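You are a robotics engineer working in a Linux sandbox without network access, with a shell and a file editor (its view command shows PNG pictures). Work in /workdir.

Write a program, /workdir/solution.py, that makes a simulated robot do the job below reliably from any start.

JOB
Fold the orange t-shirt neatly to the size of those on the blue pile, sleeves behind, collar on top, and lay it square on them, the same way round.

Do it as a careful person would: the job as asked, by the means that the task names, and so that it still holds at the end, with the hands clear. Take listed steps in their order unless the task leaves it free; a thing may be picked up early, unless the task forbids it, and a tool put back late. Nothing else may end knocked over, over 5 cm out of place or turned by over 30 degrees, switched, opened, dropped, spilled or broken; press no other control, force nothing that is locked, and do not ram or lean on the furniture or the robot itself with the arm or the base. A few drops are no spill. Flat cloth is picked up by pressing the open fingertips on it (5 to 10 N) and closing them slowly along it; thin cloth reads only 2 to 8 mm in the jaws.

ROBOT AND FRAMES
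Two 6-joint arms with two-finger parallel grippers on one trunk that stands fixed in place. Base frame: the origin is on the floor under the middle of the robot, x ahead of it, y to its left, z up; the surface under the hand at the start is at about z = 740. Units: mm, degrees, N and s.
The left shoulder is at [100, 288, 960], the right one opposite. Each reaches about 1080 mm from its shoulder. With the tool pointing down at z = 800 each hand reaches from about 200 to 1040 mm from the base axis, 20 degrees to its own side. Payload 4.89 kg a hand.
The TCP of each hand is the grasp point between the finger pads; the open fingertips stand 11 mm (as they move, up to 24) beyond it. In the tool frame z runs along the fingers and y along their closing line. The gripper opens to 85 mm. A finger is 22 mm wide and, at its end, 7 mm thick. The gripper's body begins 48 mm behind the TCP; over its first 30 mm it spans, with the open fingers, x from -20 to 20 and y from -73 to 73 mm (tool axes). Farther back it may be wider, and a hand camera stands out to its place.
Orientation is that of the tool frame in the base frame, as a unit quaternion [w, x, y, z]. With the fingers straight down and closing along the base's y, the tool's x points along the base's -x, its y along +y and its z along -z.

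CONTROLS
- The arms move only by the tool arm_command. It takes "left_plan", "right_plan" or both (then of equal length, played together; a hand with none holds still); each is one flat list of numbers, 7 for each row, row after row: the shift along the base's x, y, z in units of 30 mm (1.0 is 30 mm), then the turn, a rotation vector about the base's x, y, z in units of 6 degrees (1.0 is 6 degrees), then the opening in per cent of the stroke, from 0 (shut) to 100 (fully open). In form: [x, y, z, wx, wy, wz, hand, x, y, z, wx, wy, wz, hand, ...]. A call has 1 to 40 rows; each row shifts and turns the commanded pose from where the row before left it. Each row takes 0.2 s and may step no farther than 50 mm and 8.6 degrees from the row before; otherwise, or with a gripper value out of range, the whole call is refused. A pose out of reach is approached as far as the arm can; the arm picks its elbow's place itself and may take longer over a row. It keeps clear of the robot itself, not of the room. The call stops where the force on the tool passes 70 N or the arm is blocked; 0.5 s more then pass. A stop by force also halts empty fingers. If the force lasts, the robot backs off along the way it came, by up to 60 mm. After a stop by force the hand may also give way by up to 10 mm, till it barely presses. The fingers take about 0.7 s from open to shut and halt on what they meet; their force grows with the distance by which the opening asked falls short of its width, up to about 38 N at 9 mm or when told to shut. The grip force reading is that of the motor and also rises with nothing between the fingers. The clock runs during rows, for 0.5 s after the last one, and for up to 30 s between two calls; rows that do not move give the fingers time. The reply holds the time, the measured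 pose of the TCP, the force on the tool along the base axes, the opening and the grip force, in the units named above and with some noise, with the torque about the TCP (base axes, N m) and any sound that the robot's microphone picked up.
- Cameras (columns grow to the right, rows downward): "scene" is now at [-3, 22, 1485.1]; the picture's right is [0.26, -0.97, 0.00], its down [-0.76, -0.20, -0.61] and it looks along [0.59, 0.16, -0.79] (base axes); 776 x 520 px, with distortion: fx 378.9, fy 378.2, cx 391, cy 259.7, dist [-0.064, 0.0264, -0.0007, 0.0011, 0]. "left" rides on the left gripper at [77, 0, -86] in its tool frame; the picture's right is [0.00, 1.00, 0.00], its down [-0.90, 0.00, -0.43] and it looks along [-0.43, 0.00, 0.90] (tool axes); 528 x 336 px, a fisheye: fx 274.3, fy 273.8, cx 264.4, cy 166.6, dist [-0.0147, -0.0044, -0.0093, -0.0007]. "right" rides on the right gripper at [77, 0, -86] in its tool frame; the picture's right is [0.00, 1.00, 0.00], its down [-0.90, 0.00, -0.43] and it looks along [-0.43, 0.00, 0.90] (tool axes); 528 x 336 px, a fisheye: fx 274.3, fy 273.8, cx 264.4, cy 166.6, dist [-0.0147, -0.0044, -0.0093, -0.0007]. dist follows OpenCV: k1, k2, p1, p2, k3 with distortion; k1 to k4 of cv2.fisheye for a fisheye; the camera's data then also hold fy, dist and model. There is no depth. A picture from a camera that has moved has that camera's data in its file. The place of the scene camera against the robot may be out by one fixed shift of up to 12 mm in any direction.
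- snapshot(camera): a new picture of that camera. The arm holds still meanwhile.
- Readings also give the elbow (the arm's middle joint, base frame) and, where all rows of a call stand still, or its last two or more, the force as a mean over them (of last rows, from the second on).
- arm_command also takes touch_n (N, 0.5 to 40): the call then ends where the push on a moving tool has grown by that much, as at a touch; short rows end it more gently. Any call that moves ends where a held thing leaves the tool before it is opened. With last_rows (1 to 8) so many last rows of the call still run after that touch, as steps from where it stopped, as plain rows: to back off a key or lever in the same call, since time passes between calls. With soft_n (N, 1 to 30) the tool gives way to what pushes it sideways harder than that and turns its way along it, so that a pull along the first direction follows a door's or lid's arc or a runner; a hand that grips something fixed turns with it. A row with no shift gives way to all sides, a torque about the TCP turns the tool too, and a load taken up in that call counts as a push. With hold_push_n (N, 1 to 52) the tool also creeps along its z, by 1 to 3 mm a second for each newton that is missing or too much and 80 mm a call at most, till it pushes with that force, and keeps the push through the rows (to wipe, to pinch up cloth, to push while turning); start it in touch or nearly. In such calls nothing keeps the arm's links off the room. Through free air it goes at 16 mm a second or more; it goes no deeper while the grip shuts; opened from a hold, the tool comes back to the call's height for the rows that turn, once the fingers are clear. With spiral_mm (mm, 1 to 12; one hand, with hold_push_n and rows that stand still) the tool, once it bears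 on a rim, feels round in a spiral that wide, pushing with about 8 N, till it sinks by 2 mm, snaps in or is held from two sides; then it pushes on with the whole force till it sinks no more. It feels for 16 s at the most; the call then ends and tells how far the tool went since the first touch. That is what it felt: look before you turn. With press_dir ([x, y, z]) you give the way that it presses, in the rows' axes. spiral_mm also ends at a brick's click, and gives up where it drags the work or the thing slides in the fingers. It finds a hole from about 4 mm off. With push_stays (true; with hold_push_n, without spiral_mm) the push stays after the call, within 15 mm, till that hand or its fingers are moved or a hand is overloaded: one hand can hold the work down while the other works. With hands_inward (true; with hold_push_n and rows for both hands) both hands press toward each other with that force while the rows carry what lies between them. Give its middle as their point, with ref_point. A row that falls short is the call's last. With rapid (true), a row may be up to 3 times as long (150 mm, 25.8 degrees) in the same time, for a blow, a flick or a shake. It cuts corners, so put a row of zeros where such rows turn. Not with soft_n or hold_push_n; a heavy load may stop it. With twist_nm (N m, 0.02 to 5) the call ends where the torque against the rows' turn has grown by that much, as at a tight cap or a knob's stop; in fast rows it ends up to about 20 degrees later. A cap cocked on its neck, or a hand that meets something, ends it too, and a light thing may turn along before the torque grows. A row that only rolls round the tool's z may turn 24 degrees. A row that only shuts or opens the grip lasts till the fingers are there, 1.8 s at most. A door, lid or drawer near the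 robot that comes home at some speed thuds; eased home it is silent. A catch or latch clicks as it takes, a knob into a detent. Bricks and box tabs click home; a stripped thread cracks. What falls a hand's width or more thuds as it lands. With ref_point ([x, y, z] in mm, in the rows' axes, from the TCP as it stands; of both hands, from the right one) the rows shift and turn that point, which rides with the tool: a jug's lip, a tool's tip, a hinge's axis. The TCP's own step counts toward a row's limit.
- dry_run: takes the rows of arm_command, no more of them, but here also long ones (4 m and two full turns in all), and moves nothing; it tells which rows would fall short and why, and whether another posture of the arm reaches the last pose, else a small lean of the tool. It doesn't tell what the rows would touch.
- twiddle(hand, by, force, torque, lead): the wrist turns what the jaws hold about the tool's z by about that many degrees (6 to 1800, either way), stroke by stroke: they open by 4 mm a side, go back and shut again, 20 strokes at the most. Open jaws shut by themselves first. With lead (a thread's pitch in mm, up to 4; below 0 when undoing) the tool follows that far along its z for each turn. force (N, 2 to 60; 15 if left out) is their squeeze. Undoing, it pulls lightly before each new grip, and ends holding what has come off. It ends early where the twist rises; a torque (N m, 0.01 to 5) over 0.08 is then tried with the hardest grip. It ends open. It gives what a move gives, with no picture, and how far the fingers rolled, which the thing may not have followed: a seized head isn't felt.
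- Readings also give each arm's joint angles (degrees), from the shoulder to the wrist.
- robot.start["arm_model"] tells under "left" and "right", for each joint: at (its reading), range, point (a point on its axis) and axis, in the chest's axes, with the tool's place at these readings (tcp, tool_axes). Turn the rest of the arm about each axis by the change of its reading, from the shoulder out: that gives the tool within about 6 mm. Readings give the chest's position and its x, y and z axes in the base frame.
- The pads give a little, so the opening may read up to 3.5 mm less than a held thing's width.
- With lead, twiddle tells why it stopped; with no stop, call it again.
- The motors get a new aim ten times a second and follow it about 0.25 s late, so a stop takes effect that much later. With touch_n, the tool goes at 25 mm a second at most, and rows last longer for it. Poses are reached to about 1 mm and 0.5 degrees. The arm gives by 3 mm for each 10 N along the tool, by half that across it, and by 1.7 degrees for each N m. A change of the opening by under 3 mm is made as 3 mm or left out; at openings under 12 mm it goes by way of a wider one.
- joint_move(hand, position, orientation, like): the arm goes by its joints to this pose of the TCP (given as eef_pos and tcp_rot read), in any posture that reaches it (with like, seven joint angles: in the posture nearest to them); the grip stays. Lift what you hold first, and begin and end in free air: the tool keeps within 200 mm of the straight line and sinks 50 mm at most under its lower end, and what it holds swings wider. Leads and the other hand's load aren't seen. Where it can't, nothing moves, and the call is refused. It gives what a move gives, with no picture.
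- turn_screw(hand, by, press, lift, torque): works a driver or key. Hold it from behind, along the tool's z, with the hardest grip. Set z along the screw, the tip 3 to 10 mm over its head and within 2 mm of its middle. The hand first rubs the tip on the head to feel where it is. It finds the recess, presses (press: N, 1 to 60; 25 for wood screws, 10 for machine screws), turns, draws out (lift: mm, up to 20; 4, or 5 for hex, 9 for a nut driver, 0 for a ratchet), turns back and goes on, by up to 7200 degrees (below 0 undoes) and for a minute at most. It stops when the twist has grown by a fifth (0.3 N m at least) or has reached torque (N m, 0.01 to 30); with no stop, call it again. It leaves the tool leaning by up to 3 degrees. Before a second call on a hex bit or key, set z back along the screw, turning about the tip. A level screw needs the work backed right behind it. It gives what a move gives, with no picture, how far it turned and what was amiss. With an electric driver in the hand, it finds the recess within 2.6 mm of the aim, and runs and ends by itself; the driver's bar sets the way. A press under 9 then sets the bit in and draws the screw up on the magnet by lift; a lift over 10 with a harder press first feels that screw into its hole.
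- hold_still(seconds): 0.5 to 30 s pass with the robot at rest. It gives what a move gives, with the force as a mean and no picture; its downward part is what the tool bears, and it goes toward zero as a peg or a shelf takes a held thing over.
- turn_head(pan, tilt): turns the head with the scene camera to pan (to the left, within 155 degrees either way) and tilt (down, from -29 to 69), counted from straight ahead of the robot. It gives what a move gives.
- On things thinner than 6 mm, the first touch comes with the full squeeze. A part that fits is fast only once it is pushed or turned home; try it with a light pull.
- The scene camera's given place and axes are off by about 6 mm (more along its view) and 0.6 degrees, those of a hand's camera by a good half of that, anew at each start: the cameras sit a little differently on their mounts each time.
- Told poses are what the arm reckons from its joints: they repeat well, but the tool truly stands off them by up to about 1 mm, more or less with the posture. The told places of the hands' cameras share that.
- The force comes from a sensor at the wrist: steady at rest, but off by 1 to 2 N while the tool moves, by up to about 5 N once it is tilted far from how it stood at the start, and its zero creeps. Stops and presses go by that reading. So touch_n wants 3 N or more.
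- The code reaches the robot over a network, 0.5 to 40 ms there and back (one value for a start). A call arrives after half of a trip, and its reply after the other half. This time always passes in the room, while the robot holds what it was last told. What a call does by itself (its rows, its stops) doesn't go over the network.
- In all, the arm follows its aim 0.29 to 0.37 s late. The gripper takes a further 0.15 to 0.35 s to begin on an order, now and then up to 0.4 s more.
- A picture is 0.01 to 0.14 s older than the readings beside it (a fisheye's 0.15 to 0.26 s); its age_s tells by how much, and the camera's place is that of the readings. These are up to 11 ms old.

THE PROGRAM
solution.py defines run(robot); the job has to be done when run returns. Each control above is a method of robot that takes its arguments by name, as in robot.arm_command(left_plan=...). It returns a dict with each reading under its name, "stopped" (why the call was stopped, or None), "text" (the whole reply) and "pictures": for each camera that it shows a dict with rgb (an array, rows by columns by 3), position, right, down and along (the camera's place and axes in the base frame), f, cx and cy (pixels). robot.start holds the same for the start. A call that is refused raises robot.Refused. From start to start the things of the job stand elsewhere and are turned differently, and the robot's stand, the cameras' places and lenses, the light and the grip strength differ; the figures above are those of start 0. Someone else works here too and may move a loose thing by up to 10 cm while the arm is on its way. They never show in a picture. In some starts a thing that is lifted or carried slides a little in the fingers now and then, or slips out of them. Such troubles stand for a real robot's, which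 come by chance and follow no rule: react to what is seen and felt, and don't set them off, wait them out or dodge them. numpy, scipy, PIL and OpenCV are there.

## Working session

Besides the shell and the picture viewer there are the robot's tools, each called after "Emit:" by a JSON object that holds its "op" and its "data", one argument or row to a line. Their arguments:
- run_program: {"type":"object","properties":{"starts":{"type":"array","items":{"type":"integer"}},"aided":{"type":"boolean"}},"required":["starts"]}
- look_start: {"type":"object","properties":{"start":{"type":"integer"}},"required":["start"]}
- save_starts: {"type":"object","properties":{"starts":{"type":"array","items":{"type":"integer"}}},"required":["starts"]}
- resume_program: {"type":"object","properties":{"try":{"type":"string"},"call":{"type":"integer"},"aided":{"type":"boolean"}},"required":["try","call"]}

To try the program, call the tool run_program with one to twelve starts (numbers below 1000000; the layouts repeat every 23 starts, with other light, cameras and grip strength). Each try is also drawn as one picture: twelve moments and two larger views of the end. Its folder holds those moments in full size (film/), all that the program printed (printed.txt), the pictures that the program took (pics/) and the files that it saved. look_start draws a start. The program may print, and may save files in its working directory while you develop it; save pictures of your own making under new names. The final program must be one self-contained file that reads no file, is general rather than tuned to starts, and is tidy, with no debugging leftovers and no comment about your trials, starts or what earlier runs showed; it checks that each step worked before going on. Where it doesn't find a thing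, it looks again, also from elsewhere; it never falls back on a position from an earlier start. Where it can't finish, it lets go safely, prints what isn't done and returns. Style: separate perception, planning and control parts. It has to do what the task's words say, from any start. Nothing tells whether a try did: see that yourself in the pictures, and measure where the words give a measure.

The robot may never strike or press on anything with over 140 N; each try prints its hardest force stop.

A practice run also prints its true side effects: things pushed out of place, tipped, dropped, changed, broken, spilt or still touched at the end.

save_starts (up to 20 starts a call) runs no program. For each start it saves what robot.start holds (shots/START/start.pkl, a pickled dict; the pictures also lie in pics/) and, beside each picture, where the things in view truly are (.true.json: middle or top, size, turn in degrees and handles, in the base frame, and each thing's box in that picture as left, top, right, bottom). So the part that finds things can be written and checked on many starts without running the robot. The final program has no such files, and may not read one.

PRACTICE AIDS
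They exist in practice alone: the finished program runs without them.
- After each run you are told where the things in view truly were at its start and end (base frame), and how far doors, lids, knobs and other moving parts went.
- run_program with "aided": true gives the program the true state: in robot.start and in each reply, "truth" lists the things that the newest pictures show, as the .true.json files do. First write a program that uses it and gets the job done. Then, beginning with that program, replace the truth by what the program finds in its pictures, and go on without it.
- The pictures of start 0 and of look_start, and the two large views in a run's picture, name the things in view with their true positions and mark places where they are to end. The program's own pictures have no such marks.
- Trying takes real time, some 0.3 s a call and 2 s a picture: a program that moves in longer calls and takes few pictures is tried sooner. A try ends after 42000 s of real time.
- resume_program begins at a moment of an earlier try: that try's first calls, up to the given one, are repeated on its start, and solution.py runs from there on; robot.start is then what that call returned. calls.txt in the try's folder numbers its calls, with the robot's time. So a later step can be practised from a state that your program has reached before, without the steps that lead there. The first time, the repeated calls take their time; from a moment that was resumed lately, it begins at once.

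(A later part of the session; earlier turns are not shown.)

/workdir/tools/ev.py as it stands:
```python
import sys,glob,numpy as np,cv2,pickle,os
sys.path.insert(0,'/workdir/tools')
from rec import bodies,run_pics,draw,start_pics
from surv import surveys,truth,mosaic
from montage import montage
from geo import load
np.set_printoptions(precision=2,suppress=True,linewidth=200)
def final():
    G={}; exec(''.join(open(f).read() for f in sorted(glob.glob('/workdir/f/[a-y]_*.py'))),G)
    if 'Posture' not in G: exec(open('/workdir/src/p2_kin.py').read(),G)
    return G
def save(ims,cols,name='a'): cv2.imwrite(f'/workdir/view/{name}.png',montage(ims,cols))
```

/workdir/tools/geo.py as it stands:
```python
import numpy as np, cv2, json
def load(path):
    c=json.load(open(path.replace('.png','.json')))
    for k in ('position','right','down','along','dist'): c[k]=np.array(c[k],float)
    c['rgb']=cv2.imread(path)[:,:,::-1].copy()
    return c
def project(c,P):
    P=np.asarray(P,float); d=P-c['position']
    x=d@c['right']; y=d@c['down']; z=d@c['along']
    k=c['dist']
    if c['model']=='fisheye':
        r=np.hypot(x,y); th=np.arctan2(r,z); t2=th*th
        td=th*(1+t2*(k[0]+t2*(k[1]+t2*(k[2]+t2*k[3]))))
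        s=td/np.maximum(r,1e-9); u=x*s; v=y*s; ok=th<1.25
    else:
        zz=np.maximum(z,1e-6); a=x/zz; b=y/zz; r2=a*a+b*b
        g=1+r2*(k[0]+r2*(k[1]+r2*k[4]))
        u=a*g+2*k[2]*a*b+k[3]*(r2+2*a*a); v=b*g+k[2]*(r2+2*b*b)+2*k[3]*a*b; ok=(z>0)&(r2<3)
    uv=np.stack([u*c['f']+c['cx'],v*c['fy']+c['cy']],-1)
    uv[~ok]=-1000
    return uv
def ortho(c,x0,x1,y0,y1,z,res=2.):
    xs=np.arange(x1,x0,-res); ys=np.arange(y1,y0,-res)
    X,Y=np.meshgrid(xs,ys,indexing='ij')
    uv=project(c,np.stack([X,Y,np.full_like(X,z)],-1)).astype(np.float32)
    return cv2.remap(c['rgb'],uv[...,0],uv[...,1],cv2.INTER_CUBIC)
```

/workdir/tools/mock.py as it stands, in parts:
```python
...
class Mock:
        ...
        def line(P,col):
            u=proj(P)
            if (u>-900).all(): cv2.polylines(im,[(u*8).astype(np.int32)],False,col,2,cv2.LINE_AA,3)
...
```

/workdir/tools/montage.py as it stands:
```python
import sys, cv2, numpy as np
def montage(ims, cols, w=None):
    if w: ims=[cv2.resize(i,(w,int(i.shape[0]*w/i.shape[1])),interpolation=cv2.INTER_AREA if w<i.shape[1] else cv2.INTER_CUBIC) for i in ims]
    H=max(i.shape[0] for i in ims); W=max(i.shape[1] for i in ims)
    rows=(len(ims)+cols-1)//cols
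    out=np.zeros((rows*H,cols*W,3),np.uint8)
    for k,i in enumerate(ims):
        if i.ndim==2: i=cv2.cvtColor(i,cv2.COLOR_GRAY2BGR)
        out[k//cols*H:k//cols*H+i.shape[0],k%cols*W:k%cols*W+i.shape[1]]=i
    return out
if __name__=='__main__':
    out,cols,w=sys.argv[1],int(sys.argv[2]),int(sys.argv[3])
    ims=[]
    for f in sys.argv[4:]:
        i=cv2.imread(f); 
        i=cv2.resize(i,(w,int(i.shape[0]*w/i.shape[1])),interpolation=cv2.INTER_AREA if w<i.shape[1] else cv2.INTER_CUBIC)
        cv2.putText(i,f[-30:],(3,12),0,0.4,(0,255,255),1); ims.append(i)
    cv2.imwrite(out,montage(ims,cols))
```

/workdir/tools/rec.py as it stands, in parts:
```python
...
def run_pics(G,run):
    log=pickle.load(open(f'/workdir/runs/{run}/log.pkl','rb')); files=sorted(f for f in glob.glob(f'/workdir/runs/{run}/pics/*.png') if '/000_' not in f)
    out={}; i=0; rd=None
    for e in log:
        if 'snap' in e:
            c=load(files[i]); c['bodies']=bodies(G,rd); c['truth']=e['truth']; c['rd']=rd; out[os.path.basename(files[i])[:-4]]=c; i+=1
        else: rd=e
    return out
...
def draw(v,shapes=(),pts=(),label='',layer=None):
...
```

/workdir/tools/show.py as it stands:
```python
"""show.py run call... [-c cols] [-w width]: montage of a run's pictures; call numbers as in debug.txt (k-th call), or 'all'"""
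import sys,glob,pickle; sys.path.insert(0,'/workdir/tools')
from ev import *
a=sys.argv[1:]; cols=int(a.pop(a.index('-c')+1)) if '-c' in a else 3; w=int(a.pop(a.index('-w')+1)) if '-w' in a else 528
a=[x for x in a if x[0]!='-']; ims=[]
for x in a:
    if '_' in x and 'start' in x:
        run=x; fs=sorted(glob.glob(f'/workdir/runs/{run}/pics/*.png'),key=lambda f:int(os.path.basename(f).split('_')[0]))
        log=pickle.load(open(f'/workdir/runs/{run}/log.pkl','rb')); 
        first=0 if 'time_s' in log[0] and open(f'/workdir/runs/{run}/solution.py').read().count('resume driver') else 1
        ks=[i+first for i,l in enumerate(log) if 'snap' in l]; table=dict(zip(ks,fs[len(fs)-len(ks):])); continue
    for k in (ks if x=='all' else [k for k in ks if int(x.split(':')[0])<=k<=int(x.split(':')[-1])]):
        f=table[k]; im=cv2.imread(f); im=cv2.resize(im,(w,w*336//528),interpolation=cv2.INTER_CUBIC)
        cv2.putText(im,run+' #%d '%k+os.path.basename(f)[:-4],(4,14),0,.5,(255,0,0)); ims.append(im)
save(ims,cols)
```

View /workdir/view/a.png

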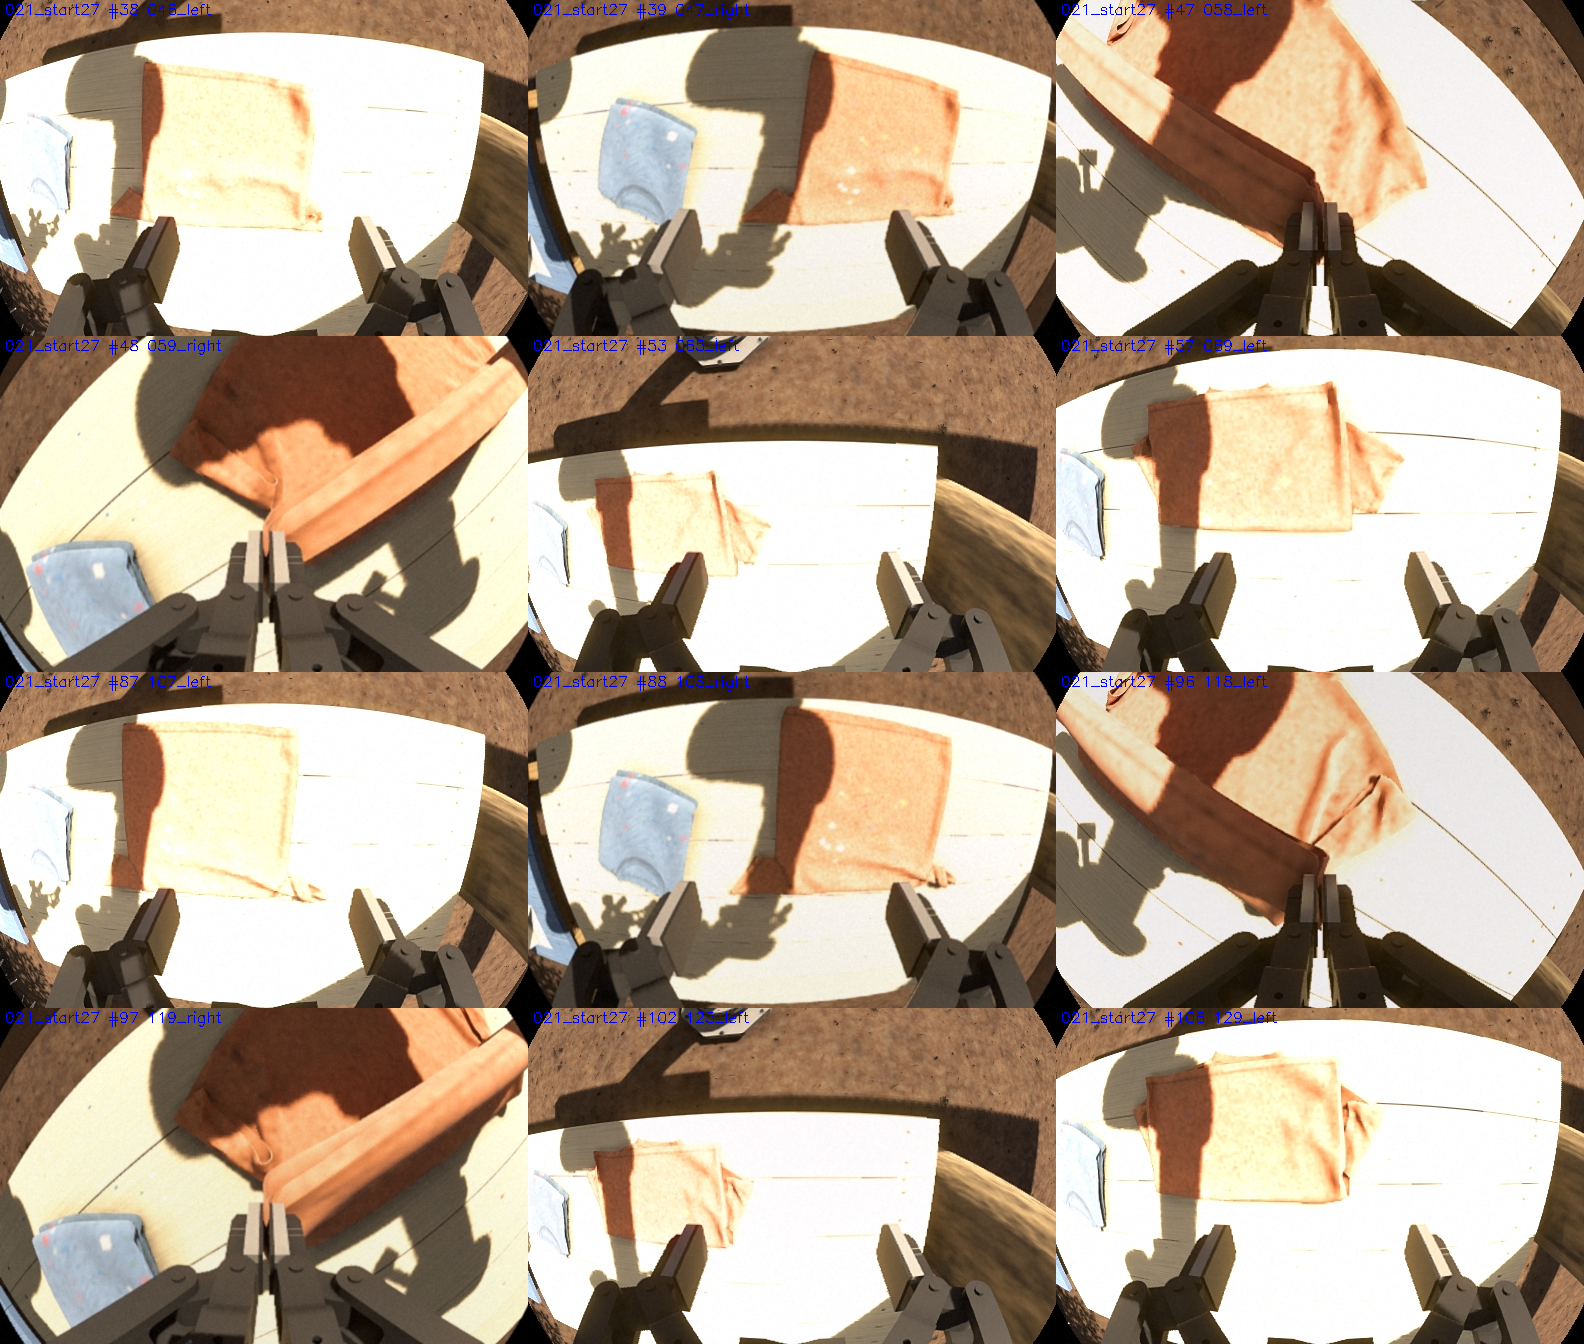

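```bash
cd /workdir && python3 tools/show.py 021_start30 9:11 16:18 25:27 37:38 41:43 48:50 59 -c 3
```

```text
(no output)
```

View /workdir/view/a.png

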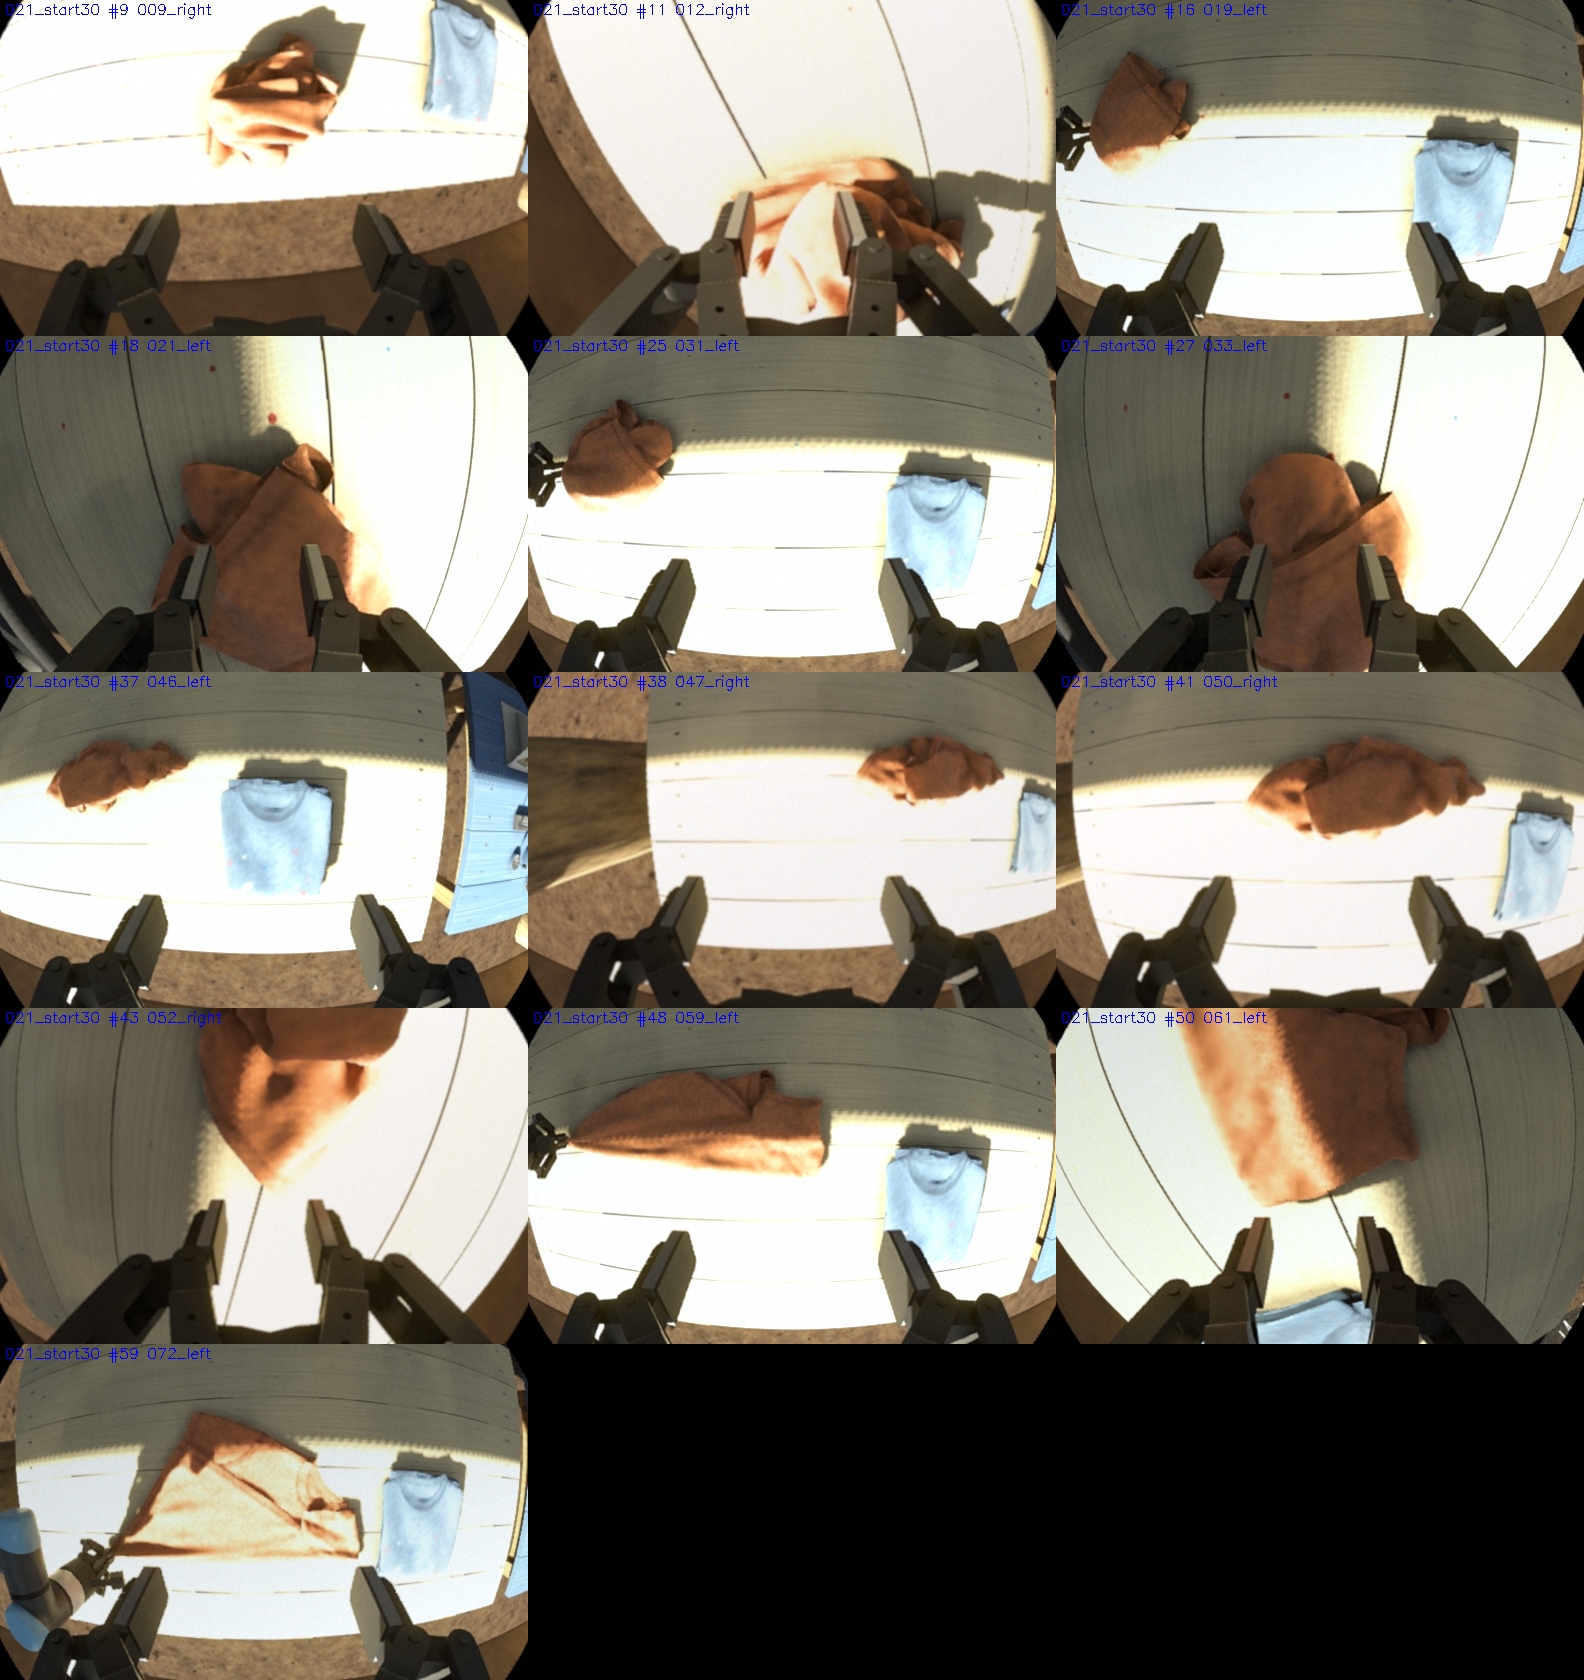

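View /workdir/runs/021_start30/film.png

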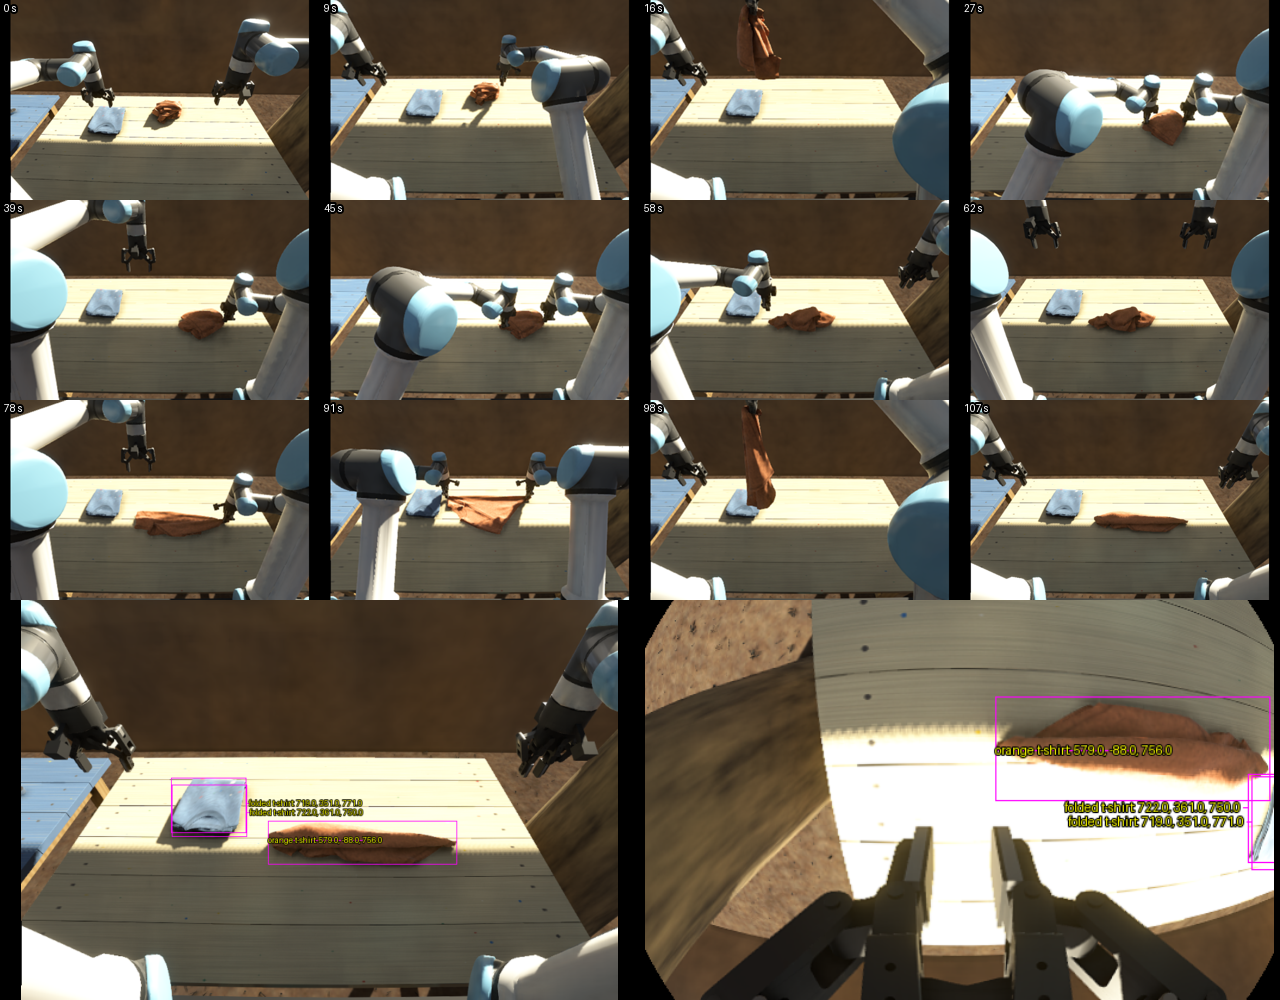

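```bash
cd /workdir && cat > /tmp/m1.py <<'E'
import sys; sys.path.insert(0,'/workdir/tools')
from ev import *
G=final(); ims=[]
A=run_pics(G,'021_start30'); B=run_pics(G,'021_start27')
def two(pics,c,r,label,cell=1.5,h=4):
    v=G['TopView'](pics,G['around'](np.array(c,float),r),None,height=h,cell=r/130)
    print(label,[np.round(G['balanced'](p['rgb'])[1],2) for p in pics])
    ims.extend([draw(v,layer=0,label=label),draw(v)])
two([A['009_right']],(830,-50),160,'30 close')
two([A['009_right'],A['003_left'],A['004_right'],A['005_scene']],(830,-50),160,'30 all')
two([A['012_right']],(840,-140),100,'30 aim')
two([A['072_left']],(640,-60),330,'30 lay')
two([A['061_left']],(600,120),100,'30 aim2')
two([B['009_left']],(780,-40),160,'27 close')
two([B['012_left']],(700,40),100,'27 aim')
two([B['046_left']],(800,30),300,'27 hem L')
two([B['047_right']],(800,30),300,'27 hem R')
two([B['050_left']],(710,250),100,'27 aim hem')
two([B['069_left']],(780,30),300,'27 halved')
two([B['153_right']],(780,30),330,'27 lay3')
save(ims,6)
E
python3 /tmp/m1.py
```

```text
30 close [array([  0.09, 253.45], dtype=float32)]
30 all [array([  0.09, 253.45], dtype=float32), array([  0.03, 253.61], dtype=float32), array([  0.06, 246.9 ], dtype=float32), array([  0.05, 214.23], dtype=float32)]
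30 aim [array([  0.08, 240.43], dtype=float32)]
30 lay [array([  0.05, 229.49], dtype=float32)]
30 aim2 [array([  0.05, 235.18], dtype=float32)]
27 close [array([  0.11, 253.85], dtype=float32)]
27 aim [array([  0.11, 254.  ], dtype=float32)]
27 hem L [array([  0.11, 249.13], dtype=float32)]
27 hem R [array([  0.12, 237.21], dtype=float32)]
27 aim hem [array([  0.15, 253.59], dtype=float32)]
27 halved [array([  0.12, 253.47], dtype=float32)]
27 lay3 [array([  0.12, 240.28], dtype=float32)]
```

View /workdir/view/a.png

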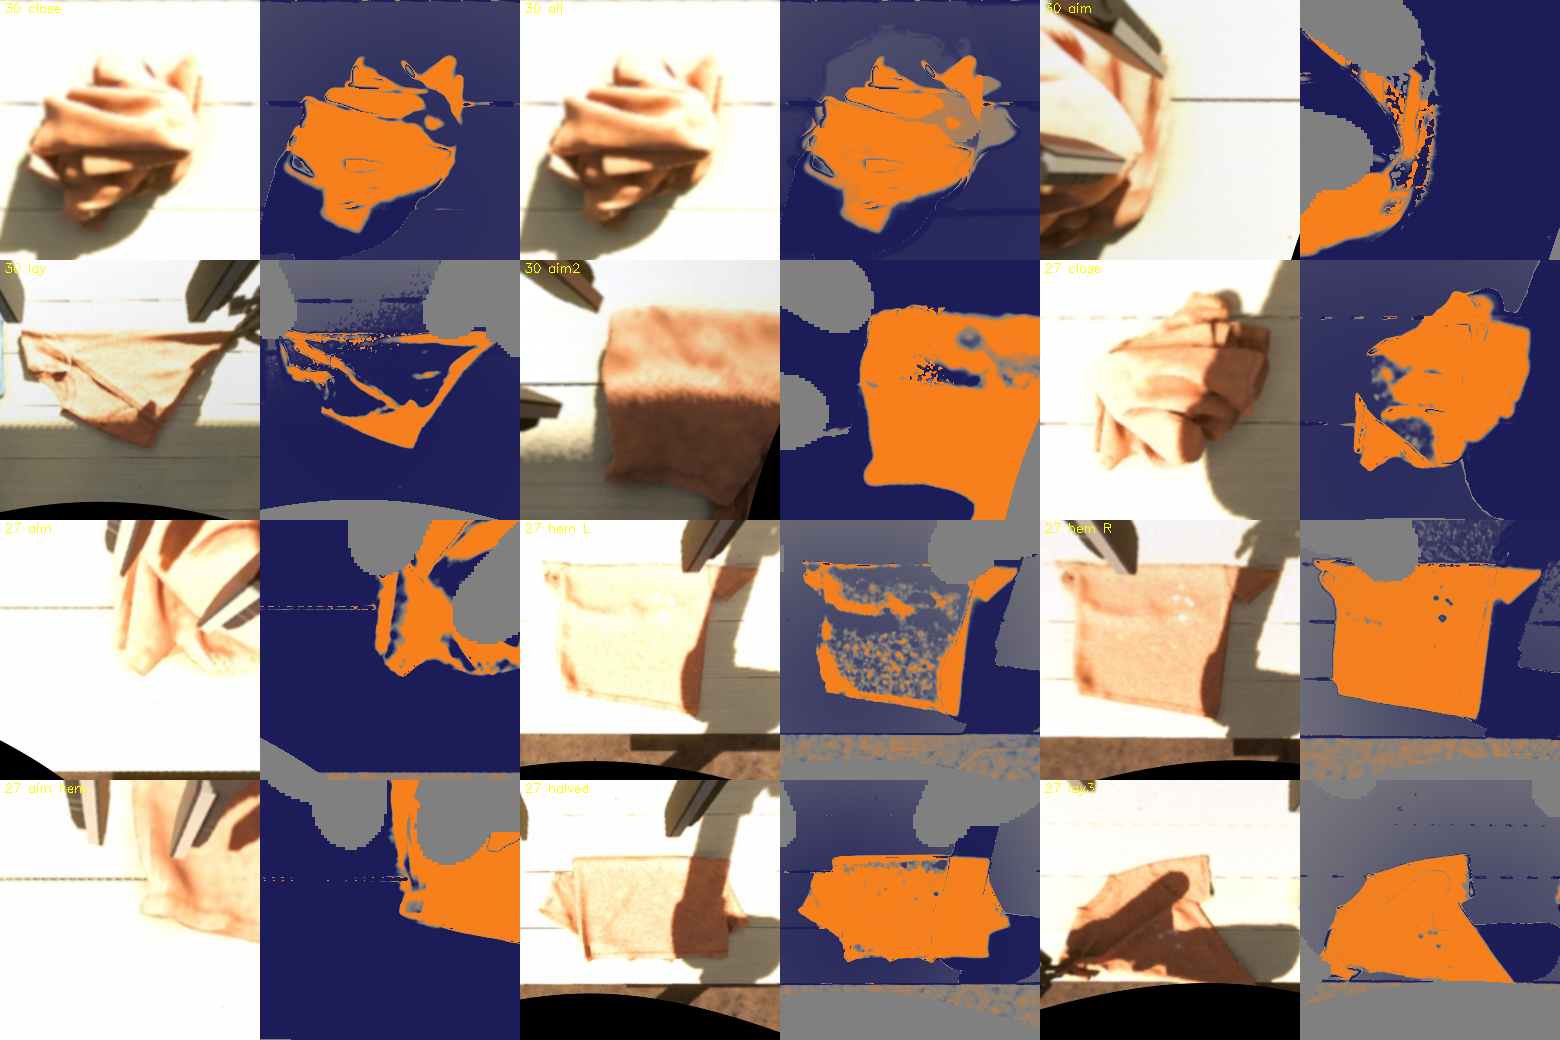

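```bash
cd /workdir && cat > /tmp/m2.py <<'E'
import sys; sys.path.insert(0,'/workdir/tools')
from ev import *
G=final(); ims=[]
A=run_pics(G,'021_start30'); B=run_pics(G,'021_start27'); C=run_pics(G,'016_start8'); D=run_pics(G,'016_start13')
def sc(p,c,r,label):
    v=G['TopView']([p],G['around'](np.array(c,float),r),None,height=3,cell=r/130)
    col,vote,w=v.layers[0]; m=w>0; R,Gn,Bl=col[m].T
    ims.append(draw(v,layer=0,label=label))
    for x,y in ((R-Gn,Gn),(Gn-Bl,Gn)):
        H,_,_=np.histogram2d(y,x,[np.arange(0,261),np.arange(-10,121,1)]); H=cv2.resize(np.log1p(H),(260,260),interpolation=0)
        im=cv2.applyColorMap((H/H.max()*255*1.6).clip(0,255).astype(np.uint8),cv2.COLORMAP_INFERNO)[::-1].copy()
        for k in range(0,121,20): cv2.line(im,(2*(k+10),0),(2*(k+10),260),(60,60,60))
        for k in range(50,260,50): cv2.line(im,(0,259-k),(260,259-k),(60,60,60))
        ims.append(im)
sc(A['009_right'],(830,-50),160,'30 close')
sc(A['072_left'],(640,-60),300,'30 lay')
sc(A['012_right'],(840,-140),100,'30 aim')
sc(A['061_left'],(600,120),100,'30 aim2')
sc(B['046_left'],(860,30),240,'27 hem L')
sc(B['047_right'],(860,30),240,'27 hem R')
sc(B['069_left'],(860,30),240,'27 halved')
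sc(B['012_left'],(700,40),90,'27 aim')
k=list(C); print(k,list(D))
sc(C[k[9]],(640,-60),300,'8'); k=list(D); sc(D[k[9]],(680,60),260,'13')
save(ims,6)
E
python3 /tmp/m2.py
```

```text
['003_left', '004_right', '005_scene', '007_left', '009_right', '012_right', '019_left', '021_left', '032_left', '035_left', '045_left', '046_right', '048_left', '049_right', '057_left', '058_right', '063_left', '064_right', '070_left', '071_right', '076_left', '077_right', '081_left', '082_right', '083_scene', '085_right', '087_right', '094_left', '096_left', '106_left', '108_left', '119_left', '120_right', '122_left', '123_right', '132_left', '133_right', '139_left', '140_right', '148_left', '149_right', '153_left', '154_right', '158_left', '159_right', '160_scene', '162_right', '164_right', '170_left', '172_left', '180_left'] ['003_left', '004_right', '005_scene', '007_right', '009_left', '012_left', '019_right', '021_right', '032_right', '035_right', '045_left', '046_right', '048_left', '049_right', '060_left', '061_right', '066_left', '067_right', '069_left', '070_right', '081_right', '089_right', '091_left', '092_right', '095_left', '096_right', '101_left', '102_right', '107_right']
```

View /workdir/view/a.png

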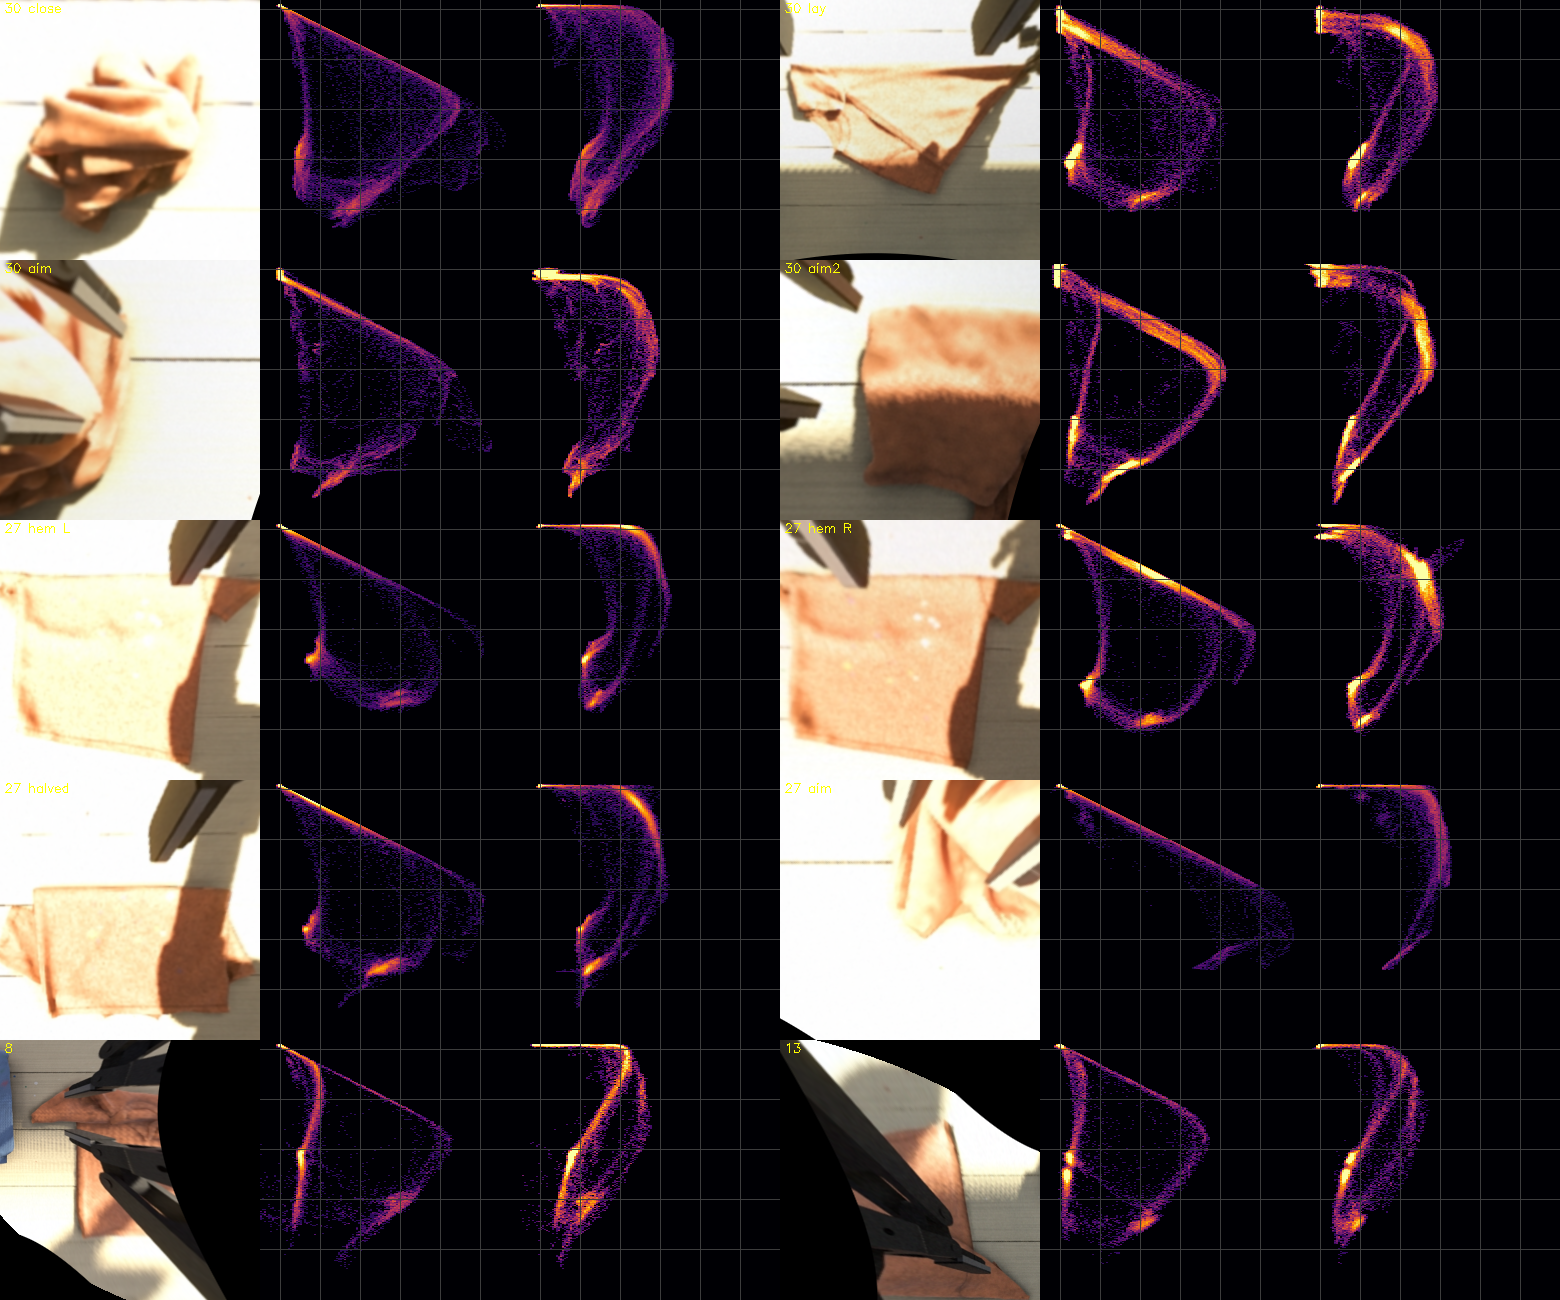

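```bash
cd /workdir && cat > /tmp/m3.py <<'E'
import sys; sys.path.insert(0,'/workdir/tools')
from ev import *
import json
fs=sorted(glob.glob('/workdir/runs/01[346]*/pics/00[345]_*.png')+glob.glob('/workdir/runs/021*/pics/00[345]_*.png'))
for f in fs:
    im=cv2.GaussianBlur(cv2.imread(f)[:,:,::-1].astype(np.float32),(0,0),1); h,w=im.shape[:2]
    yy,xx=np.indices((h,w)); rho=np.hypot(xx-w/2,yy-h/2)/(w/2)
    rings=[np.percentile(im[...,0][(rho>a)&(rho<a+.15)],99) for a in (0,.2,.4,.6,.8)]
    px=im.reshape(-1,3); gl=px[px.sum(1)>=np.percentile(px.sum(1),99)].mean(0)
    if 'scene' not in f: print(f.split('/')[3][4:],f[-9:-4],np.round(rings).astype(int),gl.round().astype(int),end=' | ' if 'left' in f else '\n')
E
python3 /tmp/m3.py
```

```text
start100 _left [143 211 211 209 208] [210 225 227] | start100 right [255 255 255 255 255] [255 255 255]
start101 _left [255 255 255 255 255] [255 255 255] | start101 right [188 248 250 251 247] [250 254 248]
start102 _left [251 253 254 254 254] [254 254 251] | start102 right [255 255 255 255 255] [255 254 240]
start103 _left [235 236 237 237 237] [236 236 231] | start103 right [204 212 212 211 210] [211 207 197]
start92 _left [255 255 255 255 255] [254 253 233] | start92 right [255 255 255 255 255] [255 255 255]
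start93 _left [255 255 255 255 255] [255 255 255] | start93 right [255 255 255 255 255] [255 255 255]
start94 _left [255 255 255 255 255] [255 255 255] | start94 right [253 255 255 255 255] [255 255 255]
start95 _left [121 240 255 255 255] [255 255 252] | start95 right [108 249 255 255 255] [255 255 243]
start96 _left [255 255 255 255 253] [255 255 243] | start96 right [254 255 255 255 254] [255 255 255]
start97 _left [255 255 255 255 255] [255 255 242] | start97 right [245 247 249 250 255] [254 253 244]
start98 _left [234 235 237 237 236] [237 231 228] | start98 right [240 245 245 247 238] [244 245 232]
start99 _left [228 255 255 255 255] [255 255 255] | start99 right [255 255 255 255 255] [255 251 232]
start104 _left [255 255 255 255 255] [255 255 255] | start104 right [255 255 255 255 255] [255 255 247]
start105 _left [254 255 255 255 255] [255 255 255] | start105 right [ 71 250 253 255 255] [255 250 245]
start106 _left [255 255 255 255 254] [255 255 254] | start106 right [255 255 255 255 255] [255 255 255]
start107 _left [255 255 255 255 255] [255 255 255] | start107 right [248 251 252 248 239] [251 248 239]
start108 _left [144 255 255 255 255] [255 255 255] | start108 right [141 187 255 255 254] [255 255 255]
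start109 _left [181 255 255 255 255] [255 255 254] | start109 right [119 226 231 231 229] [232 232 235]
start110 _left [151 241 255 255 255] [255 255 255] | start110 right [172 255 255 255 255] [255 255 255]
start111 _left [165 213 255 255 255] [255 255 255] | start111 right [135 180 255 254 255] [255 255 255]
start112 _left [250 250 251 252 253] [253 255 255] | start112 right [241 243 244 233 229] [243 255 255]
start114 _left [241 248 248 252 245] [251 243 236] | start114 right [124 255 255 255 255] [255 255 255]
start13 _left [240 241 241 242 236] [242 244 243] | start13 right [182 248 249 249 251] [251 254 254]
start8 _left [154 255 255 255 255] [254 255 251] | start8 right [250 255 255 255 255] [255 254 246]
start27 _left [255 255 255 255 255] [255 255 255] | start27 right [252 254 253 255 255] [254 254 247]
start30 _left [232 255 255 255 255] [255 255 255] | start30 right [242 244 245 239 237] [244 241 240]
```

```bash
cd /workdir && cat > /tmp/m4.py <<'E'
import sys; sys.path.insert(0,'/workdir/tools')
from ev import *
ims=[]
for f in ['021_start30/pics/072_left','021_start30/pics/061_left','021_start30/pics/047_right','021_start27/pics/047_right','021_start30/pics/003_left','014_start112/pics/004_right']:
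    im=cv2.GaussianBlur(cv2.imread(f'/workdir/runs/{f}.png').astype(np.float32),(0,0),1)
    ims.append(cv2.applyColorMap(((im[...,2]-205)*5).clip(0,255).astype(np.uint8),cv2.COLORMAP_JET))
save(ims,3)
E
python3 /tmp/m4.py
```

```text
(no output)
```

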